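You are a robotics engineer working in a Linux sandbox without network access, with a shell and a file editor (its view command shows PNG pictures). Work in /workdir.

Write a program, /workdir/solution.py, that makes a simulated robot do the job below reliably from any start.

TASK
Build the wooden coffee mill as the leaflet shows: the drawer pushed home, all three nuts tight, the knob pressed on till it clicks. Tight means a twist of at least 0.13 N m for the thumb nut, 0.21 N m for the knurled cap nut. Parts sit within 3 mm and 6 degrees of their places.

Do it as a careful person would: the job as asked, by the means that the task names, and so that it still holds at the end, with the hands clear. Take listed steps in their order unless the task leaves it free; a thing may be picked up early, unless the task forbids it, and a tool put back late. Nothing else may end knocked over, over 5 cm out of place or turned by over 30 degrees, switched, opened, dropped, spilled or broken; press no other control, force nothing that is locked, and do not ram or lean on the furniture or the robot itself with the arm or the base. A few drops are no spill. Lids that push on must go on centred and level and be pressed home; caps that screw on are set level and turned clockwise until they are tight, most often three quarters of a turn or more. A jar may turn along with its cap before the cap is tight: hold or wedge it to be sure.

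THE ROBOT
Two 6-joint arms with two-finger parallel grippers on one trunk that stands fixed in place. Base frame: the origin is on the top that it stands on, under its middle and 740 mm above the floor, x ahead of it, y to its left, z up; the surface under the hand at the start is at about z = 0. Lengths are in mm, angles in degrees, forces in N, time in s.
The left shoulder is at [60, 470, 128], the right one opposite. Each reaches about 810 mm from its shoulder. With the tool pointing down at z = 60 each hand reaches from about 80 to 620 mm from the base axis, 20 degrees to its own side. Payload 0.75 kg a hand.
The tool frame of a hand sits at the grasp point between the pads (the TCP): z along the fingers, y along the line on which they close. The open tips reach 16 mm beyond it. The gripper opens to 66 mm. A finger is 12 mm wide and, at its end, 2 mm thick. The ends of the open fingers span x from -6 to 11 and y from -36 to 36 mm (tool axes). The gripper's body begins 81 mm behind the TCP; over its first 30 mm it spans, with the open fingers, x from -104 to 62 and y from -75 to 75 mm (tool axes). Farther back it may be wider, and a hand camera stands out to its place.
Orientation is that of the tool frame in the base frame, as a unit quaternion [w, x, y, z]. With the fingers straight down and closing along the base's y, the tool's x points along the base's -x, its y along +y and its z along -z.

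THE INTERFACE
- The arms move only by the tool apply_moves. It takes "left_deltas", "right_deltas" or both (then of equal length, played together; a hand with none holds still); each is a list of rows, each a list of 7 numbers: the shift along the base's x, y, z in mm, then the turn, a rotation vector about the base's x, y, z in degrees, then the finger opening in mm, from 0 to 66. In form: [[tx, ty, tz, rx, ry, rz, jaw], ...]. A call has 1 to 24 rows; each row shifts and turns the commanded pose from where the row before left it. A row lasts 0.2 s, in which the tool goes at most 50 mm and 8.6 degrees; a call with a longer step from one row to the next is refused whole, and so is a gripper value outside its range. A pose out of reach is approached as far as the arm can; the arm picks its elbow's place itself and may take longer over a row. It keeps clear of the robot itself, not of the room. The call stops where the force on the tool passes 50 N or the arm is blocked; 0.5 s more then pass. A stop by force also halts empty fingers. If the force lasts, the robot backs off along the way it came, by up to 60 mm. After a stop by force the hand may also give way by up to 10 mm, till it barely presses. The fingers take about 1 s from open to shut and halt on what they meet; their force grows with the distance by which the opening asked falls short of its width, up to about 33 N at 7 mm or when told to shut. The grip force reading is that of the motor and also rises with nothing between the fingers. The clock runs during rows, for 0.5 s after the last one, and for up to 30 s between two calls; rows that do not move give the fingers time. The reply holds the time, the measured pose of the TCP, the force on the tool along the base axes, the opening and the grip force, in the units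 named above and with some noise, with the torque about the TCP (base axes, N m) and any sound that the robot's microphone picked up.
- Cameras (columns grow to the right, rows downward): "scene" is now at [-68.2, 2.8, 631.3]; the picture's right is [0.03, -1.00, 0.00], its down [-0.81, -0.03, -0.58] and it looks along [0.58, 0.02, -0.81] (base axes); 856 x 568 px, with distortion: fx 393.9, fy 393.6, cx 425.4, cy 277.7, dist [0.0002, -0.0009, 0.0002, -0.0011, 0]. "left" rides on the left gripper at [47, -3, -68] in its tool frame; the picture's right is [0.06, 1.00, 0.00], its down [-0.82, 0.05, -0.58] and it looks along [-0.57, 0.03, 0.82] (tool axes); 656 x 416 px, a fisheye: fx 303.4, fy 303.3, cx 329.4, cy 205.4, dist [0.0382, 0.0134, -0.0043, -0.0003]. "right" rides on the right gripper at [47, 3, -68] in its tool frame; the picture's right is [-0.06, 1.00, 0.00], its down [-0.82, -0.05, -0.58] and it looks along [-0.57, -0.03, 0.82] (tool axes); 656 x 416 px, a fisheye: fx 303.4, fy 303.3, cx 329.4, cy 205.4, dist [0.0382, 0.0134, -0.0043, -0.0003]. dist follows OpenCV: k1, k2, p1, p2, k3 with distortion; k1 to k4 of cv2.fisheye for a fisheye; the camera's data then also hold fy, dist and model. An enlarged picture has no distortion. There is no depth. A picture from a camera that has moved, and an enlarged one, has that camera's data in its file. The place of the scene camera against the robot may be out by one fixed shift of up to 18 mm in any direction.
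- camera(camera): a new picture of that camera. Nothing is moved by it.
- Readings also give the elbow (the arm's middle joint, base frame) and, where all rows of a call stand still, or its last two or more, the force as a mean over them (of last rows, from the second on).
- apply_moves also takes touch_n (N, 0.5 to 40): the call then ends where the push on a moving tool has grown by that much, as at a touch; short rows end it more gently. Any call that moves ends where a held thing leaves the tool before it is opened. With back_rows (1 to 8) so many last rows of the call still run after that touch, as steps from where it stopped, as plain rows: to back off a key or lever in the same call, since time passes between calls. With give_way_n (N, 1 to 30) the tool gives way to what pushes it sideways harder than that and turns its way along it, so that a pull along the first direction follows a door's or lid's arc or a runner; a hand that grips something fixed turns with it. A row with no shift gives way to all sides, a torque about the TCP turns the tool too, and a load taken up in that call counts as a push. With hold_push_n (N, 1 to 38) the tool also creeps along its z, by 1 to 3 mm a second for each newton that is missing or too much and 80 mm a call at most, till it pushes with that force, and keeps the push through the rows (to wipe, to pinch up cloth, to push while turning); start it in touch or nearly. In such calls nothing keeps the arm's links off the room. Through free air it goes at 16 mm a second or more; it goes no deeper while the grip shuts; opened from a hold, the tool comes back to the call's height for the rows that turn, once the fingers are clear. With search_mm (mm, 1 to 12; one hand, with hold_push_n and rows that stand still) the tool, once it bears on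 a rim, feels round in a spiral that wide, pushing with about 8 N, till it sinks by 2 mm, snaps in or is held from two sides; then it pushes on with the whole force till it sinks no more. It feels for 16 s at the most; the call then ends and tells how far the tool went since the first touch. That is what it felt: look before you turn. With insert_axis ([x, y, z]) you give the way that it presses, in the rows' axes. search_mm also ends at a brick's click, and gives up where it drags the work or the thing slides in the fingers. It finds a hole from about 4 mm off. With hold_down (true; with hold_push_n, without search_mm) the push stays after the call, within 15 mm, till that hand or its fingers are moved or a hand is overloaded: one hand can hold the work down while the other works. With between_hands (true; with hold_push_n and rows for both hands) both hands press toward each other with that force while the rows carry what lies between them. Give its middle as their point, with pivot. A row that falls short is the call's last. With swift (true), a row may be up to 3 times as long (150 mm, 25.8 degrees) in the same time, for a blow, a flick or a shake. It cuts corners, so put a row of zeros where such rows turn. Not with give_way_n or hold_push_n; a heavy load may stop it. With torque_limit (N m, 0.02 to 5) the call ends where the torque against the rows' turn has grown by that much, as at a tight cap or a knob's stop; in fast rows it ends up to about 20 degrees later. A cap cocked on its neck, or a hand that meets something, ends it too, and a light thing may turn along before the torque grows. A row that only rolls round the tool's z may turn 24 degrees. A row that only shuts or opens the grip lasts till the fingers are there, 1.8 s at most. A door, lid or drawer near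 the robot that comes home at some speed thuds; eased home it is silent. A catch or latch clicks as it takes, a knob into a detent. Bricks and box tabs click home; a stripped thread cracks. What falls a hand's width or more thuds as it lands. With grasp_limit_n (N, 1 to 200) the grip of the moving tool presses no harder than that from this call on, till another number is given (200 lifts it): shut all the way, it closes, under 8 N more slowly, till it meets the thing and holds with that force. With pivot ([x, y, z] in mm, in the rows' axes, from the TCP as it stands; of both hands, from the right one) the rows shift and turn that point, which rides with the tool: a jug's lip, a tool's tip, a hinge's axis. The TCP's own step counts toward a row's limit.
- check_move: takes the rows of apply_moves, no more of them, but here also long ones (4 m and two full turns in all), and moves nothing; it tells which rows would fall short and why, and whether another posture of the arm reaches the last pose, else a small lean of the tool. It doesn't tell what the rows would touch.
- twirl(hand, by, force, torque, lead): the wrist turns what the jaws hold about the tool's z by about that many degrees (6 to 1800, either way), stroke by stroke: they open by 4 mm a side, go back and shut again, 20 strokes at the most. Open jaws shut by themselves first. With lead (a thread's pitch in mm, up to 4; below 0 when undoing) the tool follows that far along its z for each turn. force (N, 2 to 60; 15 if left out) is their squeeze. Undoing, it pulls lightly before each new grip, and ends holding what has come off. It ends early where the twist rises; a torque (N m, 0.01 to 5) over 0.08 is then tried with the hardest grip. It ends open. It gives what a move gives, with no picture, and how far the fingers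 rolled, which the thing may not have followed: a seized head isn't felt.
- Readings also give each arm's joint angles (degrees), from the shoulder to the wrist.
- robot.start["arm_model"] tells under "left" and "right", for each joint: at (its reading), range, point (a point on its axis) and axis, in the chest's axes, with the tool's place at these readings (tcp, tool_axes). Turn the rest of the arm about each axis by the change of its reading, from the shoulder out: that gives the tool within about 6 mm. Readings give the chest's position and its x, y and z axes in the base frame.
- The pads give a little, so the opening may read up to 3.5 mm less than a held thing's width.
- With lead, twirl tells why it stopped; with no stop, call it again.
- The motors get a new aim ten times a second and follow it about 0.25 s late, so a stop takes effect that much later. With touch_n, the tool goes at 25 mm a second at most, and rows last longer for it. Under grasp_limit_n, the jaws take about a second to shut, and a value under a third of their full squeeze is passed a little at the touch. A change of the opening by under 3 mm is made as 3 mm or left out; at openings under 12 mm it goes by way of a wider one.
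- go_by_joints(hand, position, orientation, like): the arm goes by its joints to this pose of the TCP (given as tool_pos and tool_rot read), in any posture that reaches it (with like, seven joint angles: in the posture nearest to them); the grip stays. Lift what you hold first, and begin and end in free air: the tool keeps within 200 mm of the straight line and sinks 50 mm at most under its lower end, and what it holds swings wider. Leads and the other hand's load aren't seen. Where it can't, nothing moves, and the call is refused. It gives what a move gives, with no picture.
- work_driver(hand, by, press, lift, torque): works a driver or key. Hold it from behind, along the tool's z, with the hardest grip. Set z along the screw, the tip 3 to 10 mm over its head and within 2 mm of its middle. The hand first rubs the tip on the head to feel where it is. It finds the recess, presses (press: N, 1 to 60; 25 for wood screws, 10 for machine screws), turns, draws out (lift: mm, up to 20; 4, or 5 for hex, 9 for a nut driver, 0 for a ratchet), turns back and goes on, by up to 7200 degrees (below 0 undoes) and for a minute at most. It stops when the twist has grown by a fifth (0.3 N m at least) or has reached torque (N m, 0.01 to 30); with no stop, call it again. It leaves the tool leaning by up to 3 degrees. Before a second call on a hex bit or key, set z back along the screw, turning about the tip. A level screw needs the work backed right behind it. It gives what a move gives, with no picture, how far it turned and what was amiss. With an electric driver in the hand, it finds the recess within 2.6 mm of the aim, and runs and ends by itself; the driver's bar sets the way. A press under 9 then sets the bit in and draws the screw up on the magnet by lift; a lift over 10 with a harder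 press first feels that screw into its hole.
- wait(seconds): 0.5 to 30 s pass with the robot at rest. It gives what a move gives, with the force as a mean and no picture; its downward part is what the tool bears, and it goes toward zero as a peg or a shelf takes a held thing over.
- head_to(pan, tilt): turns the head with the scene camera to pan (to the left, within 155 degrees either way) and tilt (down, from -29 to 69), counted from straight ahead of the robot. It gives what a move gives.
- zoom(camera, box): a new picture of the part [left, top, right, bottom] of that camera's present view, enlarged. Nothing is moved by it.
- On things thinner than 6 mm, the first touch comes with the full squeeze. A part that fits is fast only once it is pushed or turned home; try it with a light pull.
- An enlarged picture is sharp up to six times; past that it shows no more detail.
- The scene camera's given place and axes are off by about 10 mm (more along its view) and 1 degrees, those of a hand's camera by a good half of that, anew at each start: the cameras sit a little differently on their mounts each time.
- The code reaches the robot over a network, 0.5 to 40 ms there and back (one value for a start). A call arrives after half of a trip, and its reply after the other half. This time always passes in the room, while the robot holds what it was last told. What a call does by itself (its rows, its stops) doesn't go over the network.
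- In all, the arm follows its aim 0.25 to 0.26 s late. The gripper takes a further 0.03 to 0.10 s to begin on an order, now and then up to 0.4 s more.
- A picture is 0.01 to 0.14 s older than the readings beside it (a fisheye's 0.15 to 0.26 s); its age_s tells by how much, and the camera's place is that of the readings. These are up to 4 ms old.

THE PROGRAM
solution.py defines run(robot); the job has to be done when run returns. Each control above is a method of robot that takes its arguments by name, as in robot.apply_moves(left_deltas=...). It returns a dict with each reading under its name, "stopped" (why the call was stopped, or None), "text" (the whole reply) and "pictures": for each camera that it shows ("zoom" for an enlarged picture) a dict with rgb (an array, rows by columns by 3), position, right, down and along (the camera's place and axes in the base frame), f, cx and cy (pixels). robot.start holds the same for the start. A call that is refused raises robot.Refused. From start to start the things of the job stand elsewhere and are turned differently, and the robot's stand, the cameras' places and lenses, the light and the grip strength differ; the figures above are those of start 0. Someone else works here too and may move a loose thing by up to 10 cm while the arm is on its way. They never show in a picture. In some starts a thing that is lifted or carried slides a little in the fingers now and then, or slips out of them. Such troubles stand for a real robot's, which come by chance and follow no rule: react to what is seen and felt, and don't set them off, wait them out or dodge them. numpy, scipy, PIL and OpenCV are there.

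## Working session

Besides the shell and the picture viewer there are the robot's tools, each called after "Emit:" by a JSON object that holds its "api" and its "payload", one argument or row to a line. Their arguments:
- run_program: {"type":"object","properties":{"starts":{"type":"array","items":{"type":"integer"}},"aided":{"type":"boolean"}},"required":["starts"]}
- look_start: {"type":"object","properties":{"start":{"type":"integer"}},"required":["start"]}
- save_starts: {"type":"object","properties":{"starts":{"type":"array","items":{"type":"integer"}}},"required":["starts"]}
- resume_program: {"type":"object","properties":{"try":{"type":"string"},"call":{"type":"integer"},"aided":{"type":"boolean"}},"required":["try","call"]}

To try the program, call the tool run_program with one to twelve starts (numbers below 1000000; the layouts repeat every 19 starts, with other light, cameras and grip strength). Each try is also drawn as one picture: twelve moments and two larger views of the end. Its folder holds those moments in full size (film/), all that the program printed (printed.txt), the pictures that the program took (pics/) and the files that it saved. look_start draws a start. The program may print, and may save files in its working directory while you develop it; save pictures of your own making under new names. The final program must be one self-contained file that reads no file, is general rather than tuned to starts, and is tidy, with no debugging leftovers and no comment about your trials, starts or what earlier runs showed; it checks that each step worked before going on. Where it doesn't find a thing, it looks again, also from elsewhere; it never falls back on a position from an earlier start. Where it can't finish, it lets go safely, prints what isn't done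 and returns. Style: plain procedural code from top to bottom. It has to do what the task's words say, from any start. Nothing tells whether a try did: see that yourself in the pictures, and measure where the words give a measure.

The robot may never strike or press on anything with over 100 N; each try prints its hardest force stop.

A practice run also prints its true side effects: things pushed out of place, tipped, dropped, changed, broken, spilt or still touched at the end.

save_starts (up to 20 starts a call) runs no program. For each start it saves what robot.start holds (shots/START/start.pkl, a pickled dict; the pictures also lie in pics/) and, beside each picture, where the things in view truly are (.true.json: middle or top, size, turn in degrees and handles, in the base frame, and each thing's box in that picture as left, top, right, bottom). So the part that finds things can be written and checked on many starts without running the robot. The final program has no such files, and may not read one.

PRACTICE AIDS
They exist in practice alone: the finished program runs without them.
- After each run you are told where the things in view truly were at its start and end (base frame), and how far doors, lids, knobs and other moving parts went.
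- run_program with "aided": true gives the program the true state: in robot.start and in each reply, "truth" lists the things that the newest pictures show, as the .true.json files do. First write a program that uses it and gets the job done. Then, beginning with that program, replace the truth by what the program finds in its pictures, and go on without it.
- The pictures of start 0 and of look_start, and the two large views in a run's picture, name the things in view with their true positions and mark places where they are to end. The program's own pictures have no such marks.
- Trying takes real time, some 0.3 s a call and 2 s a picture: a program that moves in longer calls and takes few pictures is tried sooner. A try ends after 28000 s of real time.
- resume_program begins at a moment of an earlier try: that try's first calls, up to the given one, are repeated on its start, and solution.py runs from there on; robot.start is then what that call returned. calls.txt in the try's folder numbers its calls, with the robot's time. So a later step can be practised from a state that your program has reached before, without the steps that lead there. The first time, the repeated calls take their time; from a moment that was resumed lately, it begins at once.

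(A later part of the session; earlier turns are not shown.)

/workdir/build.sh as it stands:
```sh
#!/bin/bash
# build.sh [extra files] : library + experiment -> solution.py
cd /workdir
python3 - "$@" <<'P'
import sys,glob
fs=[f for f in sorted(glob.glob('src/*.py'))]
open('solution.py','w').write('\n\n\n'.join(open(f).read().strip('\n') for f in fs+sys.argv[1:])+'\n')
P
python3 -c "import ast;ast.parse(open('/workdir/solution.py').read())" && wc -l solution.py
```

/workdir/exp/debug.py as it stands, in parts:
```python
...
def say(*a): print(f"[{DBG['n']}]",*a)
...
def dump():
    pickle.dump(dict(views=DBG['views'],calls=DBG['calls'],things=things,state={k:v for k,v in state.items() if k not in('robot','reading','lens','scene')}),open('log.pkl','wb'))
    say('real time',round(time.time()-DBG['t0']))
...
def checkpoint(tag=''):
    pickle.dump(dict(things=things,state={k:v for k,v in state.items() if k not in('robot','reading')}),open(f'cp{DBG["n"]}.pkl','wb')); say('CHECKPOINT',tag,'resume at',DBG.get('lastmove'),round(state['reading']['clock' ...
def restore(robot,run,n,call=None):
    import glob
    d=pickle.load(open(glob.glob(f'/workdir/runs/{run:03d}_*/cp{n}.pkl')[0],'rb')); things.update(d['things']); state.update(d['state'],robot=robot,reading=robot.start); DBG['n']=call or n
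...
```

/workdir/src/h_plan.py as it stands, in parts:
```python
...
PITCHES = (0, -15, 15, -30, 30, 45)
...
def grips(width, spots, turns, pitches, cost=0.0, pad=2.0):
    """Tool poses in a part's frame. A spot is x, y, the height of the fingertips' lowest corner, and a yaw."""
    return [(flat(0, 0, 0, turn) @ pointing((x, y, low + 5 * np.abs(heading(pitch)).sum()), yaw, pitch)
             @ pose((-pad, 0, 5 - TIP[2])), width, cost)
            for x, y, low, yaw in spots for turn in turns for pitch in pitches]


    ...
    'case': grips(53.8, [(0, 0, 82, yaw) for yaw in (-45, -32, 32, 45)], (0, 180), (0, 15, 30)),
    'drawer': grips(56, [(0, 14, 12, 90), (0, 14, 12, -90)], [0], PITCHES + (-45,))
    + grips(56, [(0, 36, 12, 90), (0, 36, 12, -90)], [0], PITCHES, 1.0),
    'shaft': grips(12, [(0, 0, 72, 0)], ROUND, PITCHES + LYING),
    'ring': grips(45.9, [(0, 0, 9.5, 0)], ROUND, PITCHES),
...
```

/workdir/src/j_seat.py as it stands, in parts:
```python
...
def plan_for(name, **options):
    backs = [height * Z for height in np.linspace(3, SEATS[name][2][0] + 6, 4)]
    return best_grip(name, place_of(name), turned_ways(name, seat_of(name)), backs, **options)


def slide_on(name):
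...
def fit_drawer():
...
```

```bash
cd /workdir && cat src/j_seat.py
```

```text
# ---------------------------------------------------------------- putting parts into the mill
# Each part's guide, its seat in the guide's frame, and the heights over the seat from which the hand looks.

CRANK_YAW = 60.0
SEATS = {
    'drawer': ('case', flat(0, -56, 12), ()),
    'shaft': ('case', flat(0, 0, 81, CRANK_YAW), (32, 14)),
    'ring': ('case', flat(0, 0, 88), (114, 18)),
    'hopper': ('case', flat(0, 0, 80), (122, 34)),
    'bridge': ('case', flat(0, 0, 136), (68, 39)),
    'thumb nut 1': ('case', flat(POSTS[0], 0, 146), (36, 17)),
    'thumb nut 2': ('case', flat(POSTS[1], 0, 146), (36, 17)),
    'collar': ('shaft', flat(0, 0, 65), (62,)),
    'wheel': ('shaft', flat(0, 0, 78), (52,)),
    'crank': ('shaft', flat(0, 0, 88), (46, 29)),
    'cap nut': ('shaft', flat(0, 0, 101.2), (36, 17)),
    'knob': ('crank', flat(CRANK_ARM, 0, 9), (42, 23)),
}


def seat_of(name):
    guide, seat, _ = SEATS[name]
    return place_of(guide) @ seat


def in_case(at):
    return inv(place_of('case')) @ at


def see_mill(views, *but):
    """Corrects the belief of where the case stands, from its edges and those of the parts in it."""
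    names = [name for name, thing in things.items() if 'seat' in thing and name in FIRM and name not in but]
    solids = SHAPES['case'] + [body for name in names for body in placed(shape_of(name), things[name]['seat'])]
    others = solids_around('case', *names) + [body for hand in HANDS if held_by(hand)
                                              for body in placed(shape_of(held_by(hand)), place_of(held_by(hand)))]
    at = place_of('case')
    at, share = fit_near(solids, at, views[0], 8, (8, 8, 2, 0.4, 0.4, 4), others)
    at, share = refine(solids, at, views, (2, 2, 2, 0.4, 0.4, 1), others, (0.8, 0.5, 0.4))
    if share < 0.12:
        raise Failed('the case is not where it was')
    note_place('case', at=at)


FIRM = ('drawer', 'hopper', 'bridge')


def see_seated(name, view, spread=(1, 1, 0.2, 0.5, 0.5, 6), within=2.0, yaws=(0,)):
    others = solids_around(name) + [body for hand in HANDS if held_by(hand)
                                    for body in placed(shape_of(held_by(hand)), place_of(held_by(hand)))]
    at, share = fit_near(shape_of(name), place_of(name), view, within, spread, others, yaws)
    if share > 0.12:
        note_place(name, seat=in_case(at))
    return share


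def sight(hand, name):
    """Looks at the held part and at where it is to go."""
    guide = SEATS[name][0]
    points = dots_of(name)
    if guide != 'case':
        points = np.vstack([points, carry(seat_of(name), [[0, 0, -10], [0, 0, 20]])])
    close, whole = hand_view(hand, points, 10), hand_view(hand)
    see_in_hand(hand, name, close, 3)
    see_mill([whole, close])
    if guide != 'case':
        see_seated(guide, close)


def sink(hand, depth, direction=-Z, force=5.0):
    """Goes straight on by this much, or until it meets this force. Returns how far it is short."""
    start = tool_now(hand)[:3, 3]
    for _ in range(6):
        short = depth - (tool_now(hand)[:3, 3] - start) @ direction
        if short < 0.7 or glide(hand, pose(short * direction) @ tool_now(hand), 3.0, touch_n=force)['stopped']:
            break
    return depth - (tool_now(hand)[:3, 3] - start) @ direction


def bring_over(hand, name, planned):
    """Lines the held part up over its seat. Returns how high over the seat it is."""
    def aim(height):
        return lifted(tool_for(name, alike(name, seat_of(name), planned)), height)

    heights = SEATS[name][2]
    travel(hand, aim(heights[0] + 6))
    for height in heights:
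        if height != heights[0]:
            creep(hand, aim(height), -Z, 1.5, 25.0)
        sight(hand, name)
    creep(hand, aim(heights[-1] - 4), -Z)
    return gap(aim(0), tool_now(hand))[2]


def plan_for(name, **options):
    backs = [height * Z for height in np.linspace(3, SEATS[name][2][0] + 6, 4)]
    return best_grip(name, place_of(name), turned_ways(name, seat_of(name)), backs, **options)


def slide_on(name):
    cost, hand, grip, width, goal = plan_for(name)
    pick(hand, name, grip, width)
    short = sink(hand, bring_over(hand, name, goal) - 1.5)
    say('short', short)
    sight(hand, name)
    say('rel', gap(seat_of(name), alike(name, place_of(name), seat_of(name))))
    let_go(hand, name, width, seat=in_case(alike(name, seat_of(name), place_of(name))))
    rise(hand, max(30, 205 + TIP[2] - tool_now(hand)[2, 3]))
    view = hand_view(hand, dots_of(name), 15)
    see_mill([hand_view(hand), view], name)
    before = place_of(name)
    say('share', see_seated(name, view, (3, 3, 3, 3, 3, 6), 5), gap(before, place_of(name)))


def fingertips(hand, point, backs, pitches=PITCHES, flat_way=None):
    """The easiest pose with the shut fingertips at this point, coming in through these shifts, and its cost."""
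    poses = np.array([pointing(point, yaw, pitch) @ pose(-TIP) for yaw in ROUND for pitch in pitches])
    ways = np.stack([pose(back) @ poses for back in backs], 1)
    mill = [name for name in things if name == 'case' or 'seat' in things[name]]
    familiars = [body for name in mill for body in placed(shape_of(name), place_of(name))]
    costs = effort(hand, ways, 0.0, solids_around(*mill) + ROBOT + TABLE, familiars)
    return costs.min(), hand, poses[costs.argmin()]


def fit_drawer():
    def at(out, height=0.0):
        return seat_of('drawer') @ pose((0, -out, height))

    inward = place_of('case')[:3, 1]
    backs = [0 * Z, -35 * inward, -70 * inward, -75 * inward + 25 * Z]
    cost, hand, grip, width, _ = best_grip('drawer', place_of('drawer'), at(32)[None], backs)
    say(cost, hand, grip)
    pick(hand, 'drawer', grip, width)
    travel(hand, tool_for('drawer', at(112, 22)))
    sight(hand, 'drawer')
    creep(hand, tool_for('drawer', at(101, 7)), -Z)
    sight(hand, 'drawer')
    creep(hand, tool_for('drawer', at(98, 0)), -Z, 0.5)
    sight(hand, 'drawer')
    say('rel', gap(seat_of('drawer'), place_of('drawer')))
    short = sink(hand, (at(32)[:3, 3] - place_of('drawer')[:3, 3]) @ inward, inward, 8)
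    say('short', short)
    sight(hand, 'drawer')
    out = -carry(inv(seat_of('drawer')), place_of('drawer')[:3, 3])[1]
    let_go(hand, 'drawer', width, seat=in_case(at(out)))
    rise(hand, 40)
    knob = carry(at(out), (0, -38, 18))
    cost, hand, T = min((fingertips(hand, knob, [0 * Z, 30 * Z, -5 * inward]) for hand in HANDS), key=lambda plan: plan[0])
    say(cost, hand, T)
    park(other(hand))
    state['jaw'][hand] = 0
    travel(hand, lifted(T, 30))
    creep(hand, T, -Z)
    say('short', sink(hand, out + 12, inward, 10))
    glide(hand, pose(-25 * inward) @ tool_now(hand))
    note_place('drawer', seat=SEATS['drawer'][1])
    state['jaw'][hand] = 66
    rise(hand, 60)
    view = hand_view(hand)
    see_mill([view], 'drawer')
    say('share', see_seated('drawer', view, (1, 10, 1, 1, 1, 1), 10), things['drawer']['seat'])
```

Emit:
{"api": "resume_program", "payload": {
  "try": "009_start2",
  "call": 30,
  "aided": true
}}

```text
start 2: the program crashed; ended at 117 s after 34 calls; force stops 0; side effects: mill drawer is still touched; picture: runs/011_start2/film.png
truly, at the start (base frame, mm): mill case middle [353.0, 4.0, 73.0], turned -104.0 degrees; burr shaft middle [165.0, 131.0, 50.0], turned -166.0 degrees; ring burr middle [410.0, 223.0, 4.0], turned 71.0 degrees; mill hopper middle [357.0, 414.0, 20.0], turned 90.0 degrees; bearing bridge middle [154.0, -39.0, 0.0], turned 97.0 degrees; nylon collar middle [210.0, 58.0, 1.0], turned -100.0 degrees; notched wheel middle [513.0, 77.0, -1.0], turned -146.0 degrees; mill crank middle [339.0, -300.0, 7.0], turned 158.0 degrees; mill drawer middle [103.0, -203.0, 15.0], turned -112.0 degrees; thumb nut middle [534.0, 230.0, 1.0], turned 40.0 degrees; thumb nut middle [348.0, 243.0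, 1.0], turned -163.0 degrees; knurled cap nut middle [534.0, -91.0, 4.0], turned -149.0 degrees; crank knob middle [231.0, -362.0, 9.0], turned -105.0 degrees; shaft block middle [431.0, 149.0, 3.0], turned -88.0 degrees; leaflet middle [671.0, 9.0, 127.0], turned -89.0 degrees
truly, at the end (base frame, mm): mill case middle [302.0, -25.0, 73.0], turned -61.0 degrees; burr shaft middle [165.0, 131.0, 50.0], turned -166.0 degrees; ring burr middle [410.0, 223.0, 4.0], turned 71.0 degrees; mill hopper middle [357.0, 414.0, 20.0], turned 90.0 degrees; bearing bridge middle [154.0, -39.0, 0.0], turned 97.0 degrees; nylon collar middle [210.0, 58.0, 1.0], turned -100.0 degrees; notched wheel middle [513.0, 77.0, -1.0], turned -146.0 degrees; mill crank middle [339.0, -300.0, 7.0], turned 158.0 degrees; mill drawer middle [181.0, -84.0, 53.0], turned -60.0 degrees; thumb nut middle [534.0, 230.0, 1.0], turned 40.0 degrees; thumb nut middle [348.0, 243.0, 1.0], turned -163.0 degrees; knurled cap nut middle [534.0, -91.0, 4.0], turned -149.0 degrees; crank knob middle [231.0, -362.0, 9.0], turned -105.0 degrees; shaft block middle [431.0, 149.0, 3.0], turned -88.0 degrees
8.23]
 [ 0.    0.    0.    1.  ]]
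[49]   move left 20 cmd [ 46.73 483.1   76.84] got [ 55.38 479.63  93.45] at [323.92 469.2  245.83] F [ 7.2 -0.9  2.9] gap 62.3 
[50]   move right 24 cmd [-245.97  295.97 -141.13] got [-247.14  279.37 -133.81] at [  69.74 -190.04   95.22] F [0.  1.8 3. ] gap 66.0 
[51] fit drawer share 0.46 moved [-2.26  1.61  0.63  0.35  0.77  0.15] 0.2s
[52]   move right 5 cmd [  4.17  -0.7  -45.7 ] got [  3.14  -3.14 -45.85] at [  72.87 -193.18   49.37] F [-0.5  2.6  3.4] gap 66.0 
[53] fit drawer share 0.48 moved [-0.14 -0.09 -0.44  0.17  0.13 -0.12] 0.2s
[54]   move right 5 cmd [  4.48   0.8  -11.5 ] got [  3.75   1.01 -11.26] at [  76.62 -192.17   38.11] F [-0.8  1.2  4.9] gap 66.0 
[55]   move right 5 cmd [ 2.36 -0.77 -6.5 ] got [ 2.84  0.24 -4.93] at [  79.46 -191.94   33.18] F [-1.1  1.7  5.1] gap 66.0 
[56]   move right 5 cmd [ 0.03 -1.13 -3.36] got [ 0.91 -0.62 -3.75] at [  80.37 -192.55   29.43] F [-0.3  2.2  5.7] gap 66.0 
[57]   move right 3 cmd [-0.42 -0.69 -1.32] got [ 0.81  0.2  -1.62] at [  81.19 -192.35   27.8 ] F [-1.2  1.6  4.5] gap 66.0 
[58]   move right 3 cmd [0. 0. 0.] got [-0.   -0.13 -0.41] at [  81.18 -192.48   27.4 ] F [-1.6  6.1 10.9] gap 55.0 
[59]   move right 5 cmd [ 0.88 -0.11 28.41] got [ 0.19 -7.   20.33] at [  81.37 -199.48   47.73] F [ 1.3  0.2 -7.5] gap 55.0 
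[60]   move right 3 cmd [-0.32  6.99  7.81] got [-0.04  5.94  7.38] at [  81.34 -193.54   55.11] F [ 0.2  0.8 -6.4] gap 55.0 
[61] fit drawer share 0.47 moved [ 0.19  0.58  0.8  -1.16  0.42 -0.19] 0.2s
[62]   move right 10 cmd [78.11 91.1   4.58] got [79.85 99.43 10.84] at [161.19 -94.11  65.96] F [-0.1 -0.1  3.9] gap 55.0 
[64] fit drawer share 0.41 moved [-0.5  -0.18 -0.34  0.27 -0.27 -0.04] 0.2s
[64] fit mix share 0.00 moved [0. 0. 0. 0. 0. 0.] 0.0s
[64] real time 58
Traceback (most recent call last):
  File "solution.py", line 1335, in run
    fit_drawer(); checkpoint('drawer')
    ~~~~~~~~~~^^
  File "solution.py", line 1240, in fit_drawer
    sight(hand, 'drawer')
    ~~~~~^^^^^^^^^^^^^^^^
  File "solution.py", line 1170, in sight
    see_mill([whole, close])
    ~~~~~~~~^^^^^^^^^^^^^^^^
  File "solution.py", line 1146, in see_mill
    raise Failed('the case is not where it was')
<run_path>.Failed: the case is not where it was
```

```bash
cd /workdir && cat runs/011_start2/printed.txt | head -70; cat dev.py; ls runs/011_start2 runs/011_start2/pics
```

```text
[31]   move right 13 cmd [  65.4  -319.04   26.81] got [  59.72 -307.6    24.18] at [ 316.77 -469.31  228.72] F [ 0.6 -0.2 -5.6] gap 66.0 
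[32]   move left 17 cmd [  28.   -438.89  -79.34] got [  27.31 -434.81  -81.17] at [344.29  39.42 147.74] F [-6.4  8.8 -0.8] gap 66.0 
[33] fit case share 0.46 moved [-0.39  0.2   0.53  0.44 -0.1  -0.04] 0.3s
[34]   move left 4 cmd [  2.79 -21.71 -28.67] got [  1.48 -21.17 -28.64] at [345.77  18.25 119.1 ] F [-6.3  9.   0.6] gap 66.0 
[35] fit case share 0.39 moved [ 0.18 -0.6  -0.6   0.09  0.02 -0.18] 0.2s
[36]   move left 5 cmd [ 3.35 -6.21 -9.83] got [  4.16  -5.23 -10.31] at [349.94  13.03 108.79] F [-7.   9.4 -0.5] gap 66.0 
[37]   move left 5 cmd [ 0.37 -4.49 -6.02] got [ 1.85 -4.39 -5.3 ] at [351.78   8.64 103.49] F [-4.5  7.   0.1] gap 66.0 
[38]   move left 5 cmd [-1.06 -1.22 -2.84] got [-0.5  -1.49  0.01] at [351.28   7.15 103.5 ] F [-3.4  5.5  1.3] gap 66.0 
[39]   move left 5 cmd [-0.53  0.17 -3.04] got [-1.38 -0.82 -3.8 ] at [349.91   6.33  99.71] F [-3.3  5.7  0.6] gap 66.0 
[40]   move left 3 cmd [0. 0. 0.] got [0.5  0.4  0.09] at [350.4    6.73  99.8 ] F [-5.5  9.1  2.6] gap 52.4 
[41]   move left 6 cmd [-18.83 -11.22   0.76] got [-12.91  -8.72  -1.05] at [337.49  -1.99  98.75] F [3.  0.2 2.8] gap 52.4 
[42]   move left 7 cmd [-21.52 -11.96   0.85] got [-20.66  -7.18  -0.03] at [316.83  -9.17  98.72] F [-3.7 14.8  2.3] gap 52.4 
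[43]   move left 6 cmd [-19.99 -14.58   0.64] got [-17.73 -14.48   0.23] at [299.1  -23.65  98.95] F [-3.8 17.8  3.2] gap 52.1 
[44]   move left 2 cmd [ 8.58  5.06 -0.  ] got [-0.1   0.28 -0.37] at [299.   -23.37  98.58] F [-2.9 10.2  2.8] gap 52.1 
[45]   move left 3 cmd [0. 0. 0.] got [-1.6  -1.68  0.5 ] at [297.4  -25.05  99.08] F [-0.5  2.2  2. ] gap 62.3 
[46]   move left 9 cmd [-27.09  14.95  54.77] got [-25.41  12.85  43.15] at [272.   -12.19 142.23] F [  4.1 -12.3  -2.4] gap 62.3 
[47]   move left 3 cmd [-2.09  2.25 11.47] got [-3.46  1.76 10.15] at [268.54 -10.43 152.38] F [ 3.8 -8.1 -2.2] gap 62.3 
[48] fit case share 0.44 moved [-2.26 -0.67  0.1   0.38  0.03  0.87] 0.3s
[48] CHECKPOINT slid resume at 47 91.6
[48] 1.5314327907630814 right [[-0.    1.   -0.    0.  ]
 [ 0.97  0.    0.26  9.22]
 [ 0.26  0.   -0.97 28.23]
 [ 0.    0.    0.    1.  ]]
[49]   move left 20 cmd [ 46.73 483.1   76.84] got [ 55.38 479.63  93.45] at [323.92 469.2  245.83] F [ 7.2 -0.9  2.9] gap 62.3 
[50]   move right 24 cmd [-245.97  295.97 -141.13] got [-247.14  279.37 -133.81] at [  69.74 -190.04   95.22] F [0.  1.8 3. ] gap 66.0 
[51] fit drawer share 0.46 moved [-2.26  1.61  0.63  0.35  0.77  0.15] 0.2s
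[52]   move right 5 cmd [  4.17  -0.7  -45.7 ] got [  3.14  -3.14 -45.85] at [  72.87 -193.18   49.37] F [-0.5  2.6  3.4] gap 66.0 
[53] fit drawer share 0.48 moved [-0.14 -0.09 -0.44  0.17  0.13 -0.12] 0.2s
[54]   move right 5 cmd [  4.48   0.8  -11.5 ] got [  3.75   1.01 -11.26] at [  76.62 -192.17   38.11] F [-0.8  1.2  4.9] gap 66.0 
[55]   move right 5 cmd [ 2.36 -0.77 -6.5 ] got [ 2.84  0.24 -4.93] at [  79.46 -191.94   33.18] F [-1.1  1.7  5.1] gap 66.0 
[56]   move right 5 cmd [ 0.03 -1.13 -3.36] got [ 0.91 -0.62 -3.75] at [  80.37 -192.55   29.43] F [-0.3  2.2  5.7] gap 66.0 
[57]   move right 3 cmd [-0.42 -0.69 -1.32] got [ 0.81  0.2  -1.62] at [  81.19 -192.35   27.8 ] F [-1.2  1.6  4.5] gap 66.0 
[58]   move right 3 cmd [0. 0. 0.] got [-0.   -0.13 -0.41] at [  81.18 -192.48   27.4 ] F [-1.6  6.1 10.9] gap 55.0 
[59]   move right 5 cmd [ 0.88 -0.11 28.41] got [ 0.19 -7.   20.33] at [  81.37 -199.48   47.73] F [ 1.3  0.2 -7.5] gap 55.0 
[60]   move right 3 cmd [-0.32  6.99  7.81] got [-0.04  5.94  7.38] at [  81.34 -193.54   55.11] F [ 0.2  0.8 -6.4] gap 55.0 
[61] fit drawer share 0.47 moved [ 0.19  0.58  0.8  -1.16  0.42 -0.19] 0.2s
[62]   move right 10 cmd [78.11 91.1   4.58] got [79.85 99.43 10.84] at [161.19 -94.11  65.96] F [-0.1 -0.1  3.9] gap 55.0 
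[64] fit drawer share 0.41 moved [-0.5  -0.18 -0.34  0.27 -0.27 -0.04] 0.2s
[64] fit mix share 0.00 moved [0. 0. 0. 0. 0. 0.] 0.0s
[64] real time 58
Traceback (most recent call last):
  File "solution.py", line 1335, in run
    fit_drawer(); checkpoint('drawer')
    ~~~~~~~~~~^^
  File "solution.py", line 1240, in fit_drawer
    sight(hand, 'drawer')
    ~~~~~^^^^^^^^^^^^^^^^
  File "solution.py", line 1170, in sight
    see_mill([whole, close])
    ~~~~~~~~^^^^^^^^^^^^^^^^
  File "solution.py", line 1146, in see_mill
    raise Failed('the case is not where it was')
<run_path>.Failed: the case is not where it was
import json,pickle,glob,sys,time
from PIL import Image
for f in sorted(glob.glob('/workdir/src/*.py')): exec(compile(open(f).read(),f,'exec'))
np.set_printoptions(precision=2,suppress=True,linewidth=200)
def load(path):
    path=path.replace('.png','')
    p=json.load(open(path+'.json')); p['rgb']=np.array(Image.open(path+'.png').convert('RGB')); return as_view(p)
def rp(run,n):
    return load(glob.glob(f'/workdir/runs/{run:03d}_*/pics/{n:03d}_*.png')[0])
def draw(view,items,others=(),gamma=0.6,k=1,crop=False):
    im=(255*(view['rgb']/255.)**gamma).astype(np.uint8)
    im=cv2.resize(im,None,fx=k,fy=k,interpolation=cv2.INTER_CUBIC); allp=[]
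    for j,(solids,T) in enumerate(items):
        oth=list(others)+[s for i,(ss,TT) in enumerate(items) if i!=j for s in placed(ss,TT)]
        P,Tn=visible_edges(solids,T,view,oth)
        for u in (project(view,carry(T,P))+.5)*k-.5:
            cv2.circle(im,(int(u[0]*16),int(u[1]*16)),14,[(255,0,255),(0,255,255),(255,0,0),(0,255,0)][j%4],-1,cv2.LINE_AA,4); allp.append(u)
    if crop and allp:
        a=np.maximum(np.min(allp,0)-25,0).astype(int);b=(np.max(allp,0)+25).astype(int); im=im[a[1]:b[1],a[0]:b[0]]
    return im
def tile(ims,out='m.png',cols=3,w=640):
    ims=[cv2.resize(i,None,fx=w/max(i.shape[:2]),fy=w/max(i.shape[:2]),interpolation=cv2.INTER_AREA if max(i.shape[:2])>w else cv2.INTER_CUBIC) for i in ims]
    H=max(i.shape[0] for i in ims); rows=(len(ims)+cols-1)//cols
    M=np.zeros((H*rows,w*cols,3),np.uint8)
    for n,i in enumerate(ims): M[(n//cols)*H:(n//cols)*H+i.shape[0],(n%cols)*w:(n%cols)*w+i.shape[1]]=i[:,:w]
    Image.fromarray(M).save(out)
def shift_search(solids,T,view,mm,blur_mm=0.6,others=(),top=4):
    P,Tn=visible_edges(solids,T,view,others)
    sc=pixels_per_mm(view,carry(T,P.mean(0))); st=max(1,len(P)//250); px,nm=edge_pixels(view,T,P[::st],Tn[::st])
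    g=np.arange(-mm,mm+.01,blur_mm*1.5)*sc
    G=np.stack(np.meshgrid(g,g),-1)
    s=agreement(view,px[None,None]+G[:,:,None],nm,blur_mm*sc).mean(-1)
    pk=np.argwhere(s==ndimage.maximum_filter(s,5)); pk=pk[np.argsort(-s[tuple(pk.T)])][:top]
    c=carry(T,P.mean(0)); out=[]
    for i,j in pk:
        a=view['at']; d=carry(inv(a),c); d2=d+np.r_[G[i,j]/view['f']*d[2],0]
        w=np.cross(unit(d),unit(d2)); out.append(a@pose(turn=np.degrees(w))@inv(a)@T)
    return out
def locate(solids,T,view,mm=25,blur=0.8,spread=(20,20,20,4,4,4)):
    r=[(*refine(solids,c,[view],spread,reaches=(5,3,2,1.2,.7,.4)),0) for c in shift_search(solids,T,view,mm,blur)]
    return max(r,key=lambda x:x[1])
def fitshape(make,par,free,obs,reaches=(2,1.2,.8,.5,.4,.3),sig=3.):
    """obs: list of [views,T]; joint fit of shape and poses"""
    par=dict(par); p0=dict(par); n=len(free)
    for reach in reaches:
      for it in range(2):
        base=make(par); pert=[make(dict(par,**{k:par[k]+1e-3})) for k in free]
        H=np.zeros((n+6*len(obs),)*2); g=np.zeros(len(H)); data=[]
        for o,(views,T) in enumerate(obs):
          for v in views:
            eye=carry(inv(T),v['at'][:3,3]); Cn,P,Tn,sh=edge_points(base,eye)
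            k=sh&in_frame(v,project(v,carry(T,P)))&~hidden(base,Cn,eye)
            px,nm=edge_pixels(v,T,P[k],Tn[k]); sc=pixels_per_mm(v,carry(T,P[k].mean(0)))
            m,w=nearest_edges(v,px,nm,reach*sc); J=np.zeros((k.sum(),len(H)))
            for i,s in enumerate(pert):
                Q=edge_points(s,eye)[1]
                if len(Q)==len(P): J[:,i]=np.clip(((project(v,carry(T,Q[k]))-px)*nm).sum(1)/1e-3,-2*sc,2*sc)
            for i,s in enumerate(np.eye(6)): J[:,n+6*o+i]=((project(v,carry(nudge(T,.01*s),P[k]))-px)*nm).sum(1)/.01
            data.append((J,m,w,np.full(len(m),max(reach*sc,3)/3)))
        J,m,w,wd=[np.concatenate(x) for x in zip(*data)]
        pr=np.r_[np.full(n,1/sig**2),np.tile([.01,.01,.01,.05,.05,.05],len(obs))]; x=np.zeros(len(H))
        for _ in range(4):
            t=w/(1+((m-J@x)/wd)**2)**2/(2*wd)**2; H=(J.T*t)@J+np.diag(pr)
            x=np.linalg.solve(H,(J.T*t)@m+pr*np.r_[[p0[k]-par[k] for k in free],np.zeros(6*len(obs))])
        for i,k in enumerate(free): par[k]+=x[i]
        for o in range(len(obs)): obs[o][1]=nudge(obs[o][1],x[n+6*o:n+6*o+6])
    sd=np.sqrt(np.diag(np.linalg.inv(H)))
    print(' '.join(f'{k}={par[k]:.2f}({sd[i]:.2f})' for i,k in enumerate(free)))
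    return par
def logof(run): return pickle.load(open(glob.glob(f'/workdir/runs/{run:03d}_*/log.pkl')[0],'rb'))
def zooms(run): return sorted(glob.glob(f'/workdir/runs/{run:03d}_*/pics/*_zoom.png'),key=lambda s:int(s.split('/')[-1].split('_')[0]))
def logview(v):
    rgb=cv2.imdecode(v['jpg'],cv2.IMREAD_UNCHANGED)
    return dict(v,rgb=rgb,tone=np.sqrt(rgb.astype(np.float32)+4),layers={},screens=placed(pair(SCREENS,v['gap']),v['tool']))
runs/011_start2:
calls.txt
cp48.pkl
film
film.png
log.pkl
pics
printed.txt
solution.py

runs/011_start2/pics:
044_zoom.json
044_zoom.png
047_left.json
047_left.png
063_zoom.json
063_zoom.png
068_zoom.json
068_zoom.png
070_zoom.json
070_zoom.png
079_zoom.json
079_zoom.png
082_zoom.json
082_zoom.png
083_right.json
083_right.png
```

View /workdir/runs/011_start2/film.png

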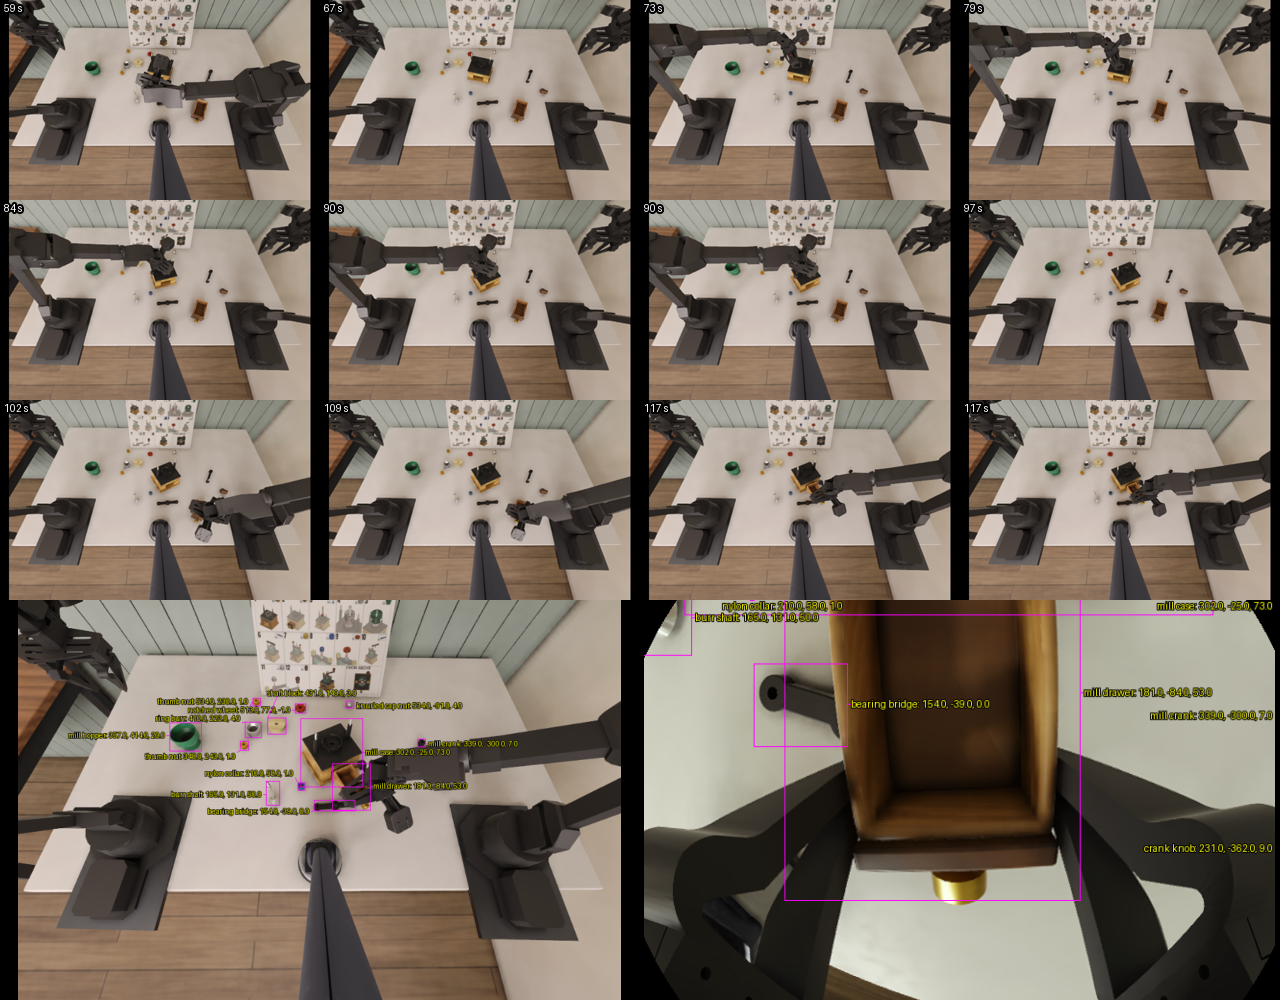

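```bash
cd /workdir && python3 - <<'E'
import re
p='src/h_plan.py'; s=open(p).read()
s=s.replace("""    'drawer': grips(56, [(0, 14, 12, 90), (0, 14, 12, -90)], [0], PITCHES + (-45,))
    + grips(56, [(0, 36, 12, 90), (0, 36, 12, -90)], [0], PITCHES, 1.0),
""","""    'drawer': grips(56, [(0, 14, 12, 90)], [0], PITCHES) + grips(56, [(0, 36, 12, 90)], [0], PITCHES, 1.0),
""")
open(p,'w').write(s)
E
cat sim.py; cat > exp/e10.py <<'E'
def run(robot):
  try:
    restore(robot,11,48,47)
    fit_drawer(); checkpoint('drawer')
    for name in ('shaft','ring','hopper','bridge'):
        say('=====',name,plan_for(name)[:3]); slide_on(name); checkpoint(name)
  finally: dump()
E
./build.sh exp/debug.py exp/e10.py; cat runs/011_start2/calls.txt | sed -n 40,52p
```

```text
exec(open('/workdir/dev.py').read())
import copy
_d=open('/workdir/exp/debug.py').read()
exec(_d[_d.index('TRUE='):_d.index('def begin')])
def setup(s):
    S=pickle.load(open(f'/workdir/shots/{s}/start.pkl','rb')); things.clear(); state.clear(); state['reading']=S; learn_arms(S)
    T=json.load(open(f'/workdir/shots/{s}/pics/000_scene.true.json'))['things']
    for h in HANDS:
        for t in json.load(open(f'/workdir/shots/{s}/pics/000_{h}.true.json'))['things']:
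            if not any(u['centre']==t['centre'] for u in T): T.append(t)
    things.update(from_truth(T)); return S
1334 solution.py
40 80.5 s apply_moves
41 82.2 s apply_moves
42 84.2 s apply_moves
43 85.9 s apply_moves
44 86.8 s apply_moves
45 88.1 s apply_moves
46 90.4 s apply_moves
47 91.6 s apply_moves
48 91.6 s zoom
49 96.5 s apply_moves
50 101.8 s apply_moves
51 101.8 s zoom
52 103.6 s apply_moves
```

Emit:
{"api": "resume_program", "payload": {
  "try": "011_start2",
  "call": 47,
  "aided": true
}}

```text
start 2: the program ran to its end; ended at 314 s after 170 calls; force stops 0; side effects: none; picture: runs/012_start2/film.png
truly, at the start (base frame, mm): mill case middle [353.0, 4.0, 73.0], turned -104.0 degrees; burr shaft middle [165.0, 131.0, 50.0], turned -166.0 degrees; ring burr middle [410.0, 223.0, 4.0], turned 71.0 degrees; mill hopper middle [357.0, 414.0, 20.0], turned 90.0 degrees; bearing bridge middle [154.0, -39.0, 0.0], turned 97.0 degrees; nylon collar middle [210.0, 58.0, 1.0], turned -100.0 degrees; notched wheel middle [513.0, 77.0, -1.0], turned -146.0 degrees; mill crank middle [339.0, -300.0, 7.0], turned 158.0 degrees; mill drawer middle [103.0, -203.0, 15.0], turned -112.0 degrees; thumb nut middle [534.0, 230.0, 1.0], turned 40.0 degrees; thumb nut middle [348.0, 243.0, 1.0], turned -163.0 degrees; knurled cap nut middle [534.0, -91.0, 4.0], turned -149.0 degrees; crank knob middle [231.0, -362.0, 9.0], turned -105.0 degrees; shaft block middle [431.0, 149.0, 3.0], turned -88.0 degrees; leaflet middle [671.0, 9.0, 127.0], turned -89.0 degrees
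truly, at the end (base frame, mm): mill case middle [318.0, -15.0, 73.0], turned -60.0 degrees; burr shaft middle [318.0, -15.0, 131.0], turned 179.0 degrees; ring burr middle [318.0, -15.0, 92.0], turned 119.0 degrees; mill hopper middle [318.0, -15.0, 100.0], turned -34.0 degrees; bearing bridge middle [318.0, -15.0, 136.0], turned 119.0 degrees; nylon collar middle [210.0, 58.0, 1.0], turned -100.0 degrees; notched wheel middle [513.0, 77.0, -1.0], turned -146.0 degrees; mill crank middle [339.0, -300.0, 7.0], turned 158.0 degrees; mill drawer middle [216.0, -97.0, 15.0], turned -58.0 degrees; thumb nut middle [534.0, 230.0, 1.0], turned 40.0 degrees; thumb nut middle [348.0, 243.0, 1.0], turned -163.0 degrees; knurled cap nut middle [534.0, -91.0, 4.0], turned -149.0 degrees; crank knob middle [231.0, -362.0, 9.0], turned -105.0 degrees; shaft block middle [431.0, 149.0, 3.0], turned -88.0 degrees; leaflet middle [671.0, 9.0, 127.0], turned -89.0 degrees
 [ 1.72  0.25 -0.08  0.02 -0.1  -0.09] 0.2s
[201]   move right 5 cmd [  1.88  -4.36 -24.64] got [  2.14  -2.97 -32.84] at [318.29 -12.7  203.85] F [ 8.7 14.1  4.1] gap 24.4 
[202]   move right 5 cmd [-0.27 -1.27 -5.28] got [ 0.32 -0.92 -8.48] at [318.61 -13.62 195.38] F [10.4 16.4  4.3] gap 24.4 
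[204] fit bridge share 0.39 moved [-0.2  -0.08  0.16 -0.65  1.55  0.16] 0.2s
[204] fit mix share 0.41 moved [ 0.12  0.04 -1.29 -0.09 -0.16 -0.96] 0.2s
[205]   move right 5 cmd [-1.53 -0.09 -2.62] got [-0.31 -1.63 -3.33] at [318.3  -15.25 192.04] F [10.5 16.2  2.8] gap 24.4 
[206]   move right 4 cmd [-1.15  1.31 -1.52] got [-0.77  1.17 -0.73] at [317.54 -14.09 191.32] F [ 9.4 15.1  2.1] gap 24.4 
[207]   move right 13 cmd [ -0.56   0.11 -34.33] got [ -0.76   0.02 -29.67] at [316.78 -14.07 161.64] F [10.5 15.6  1.9] gap 24.4 {'touch_n': 5.0}
[208]   move right 3 cmd [-0.09  0.02 -4.63] got [ 0.1  -0.34 -3.92] at [316.87 -14.41 157.72] F [ 8.3 14.9  2. ] gap 24.4 {'touch_n': 5.0}
[209]   move right 2 cmd [-0.01  0.   -0.71] got [0. 0. 0.] at [316.87 -14.41 157.72] F [ 5.5 10.4  1.4] gap 24.4 {'touch_n': 5.0}
[210]   move right 2 cmd [-0.01  0.   -0.71] got [0. 0. 0.] at [316.87 -14.41 157.72] F [6.  9.8 1.9] gap 24.4 {'touch_n': 5.0}
[211] STOPPED apply_moves stopped in row 2 (right hand): the force on the tool changed by as much as was asked; the commanded pose now lies on the row's line, as far along as the tool got
[211] TEXT stopped in row 2 (right hand): the force on the tool changed by as much as was asked; the commanded pose now lies on the row's line, as far along as the tool got
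[211]   move right 2 cmd [-0.01  0.   -0.71] got [-0.18  0.11 -0.27] at [316.69 -14.3  157.45] F [-4.4 -7.1 -4.5] gap 24.4 {'touch_n': 5.0}
[211] short 0.43654119863975893
[213] fit bridge share 0.37 moved [ 0.1   0.05  0.09  0.79 -1.61 -0.04] 0.3s
[213] fit mix share 0.43 moved [ 0.02 -0.26  0.57 -0.13 -0.08 -0.51] 0.3s
[213] rel [ 0.23 -0.09  1.23  1.96 -2.76  1.32]
[214]   move right 3 cmd [0. 0. 0.] got [-0.24 -0.78 -0.32] at [316.45 -15.09 157.14] F [-5.3 -8.  -3.4] gap 34.5 
[215]   move right 10 cmd [ 1.01 -0.2  66.9 ] got [ 1.14  1.39 64.77] at [317.59 -13.7  221.91] F [-5.2 -8.9 -5.8] gap 34.5 
[217] fit mix share 0.43 moved [ 0.34 -0.37 -0.07  0.13 -0.02  0.75] 0.2s
[217] fit bridge share 0.41 moved [-0.1  -0.52  1.34 -1.61  1.61 -0.28] 0.2s
[217] share 0.41420785502772256 [-0.1  -0.52  1.34 -1.61  1.61 -0.28]
[217] CHECKPOINT bridge resume at 215 313.8
[217] real time 325
```

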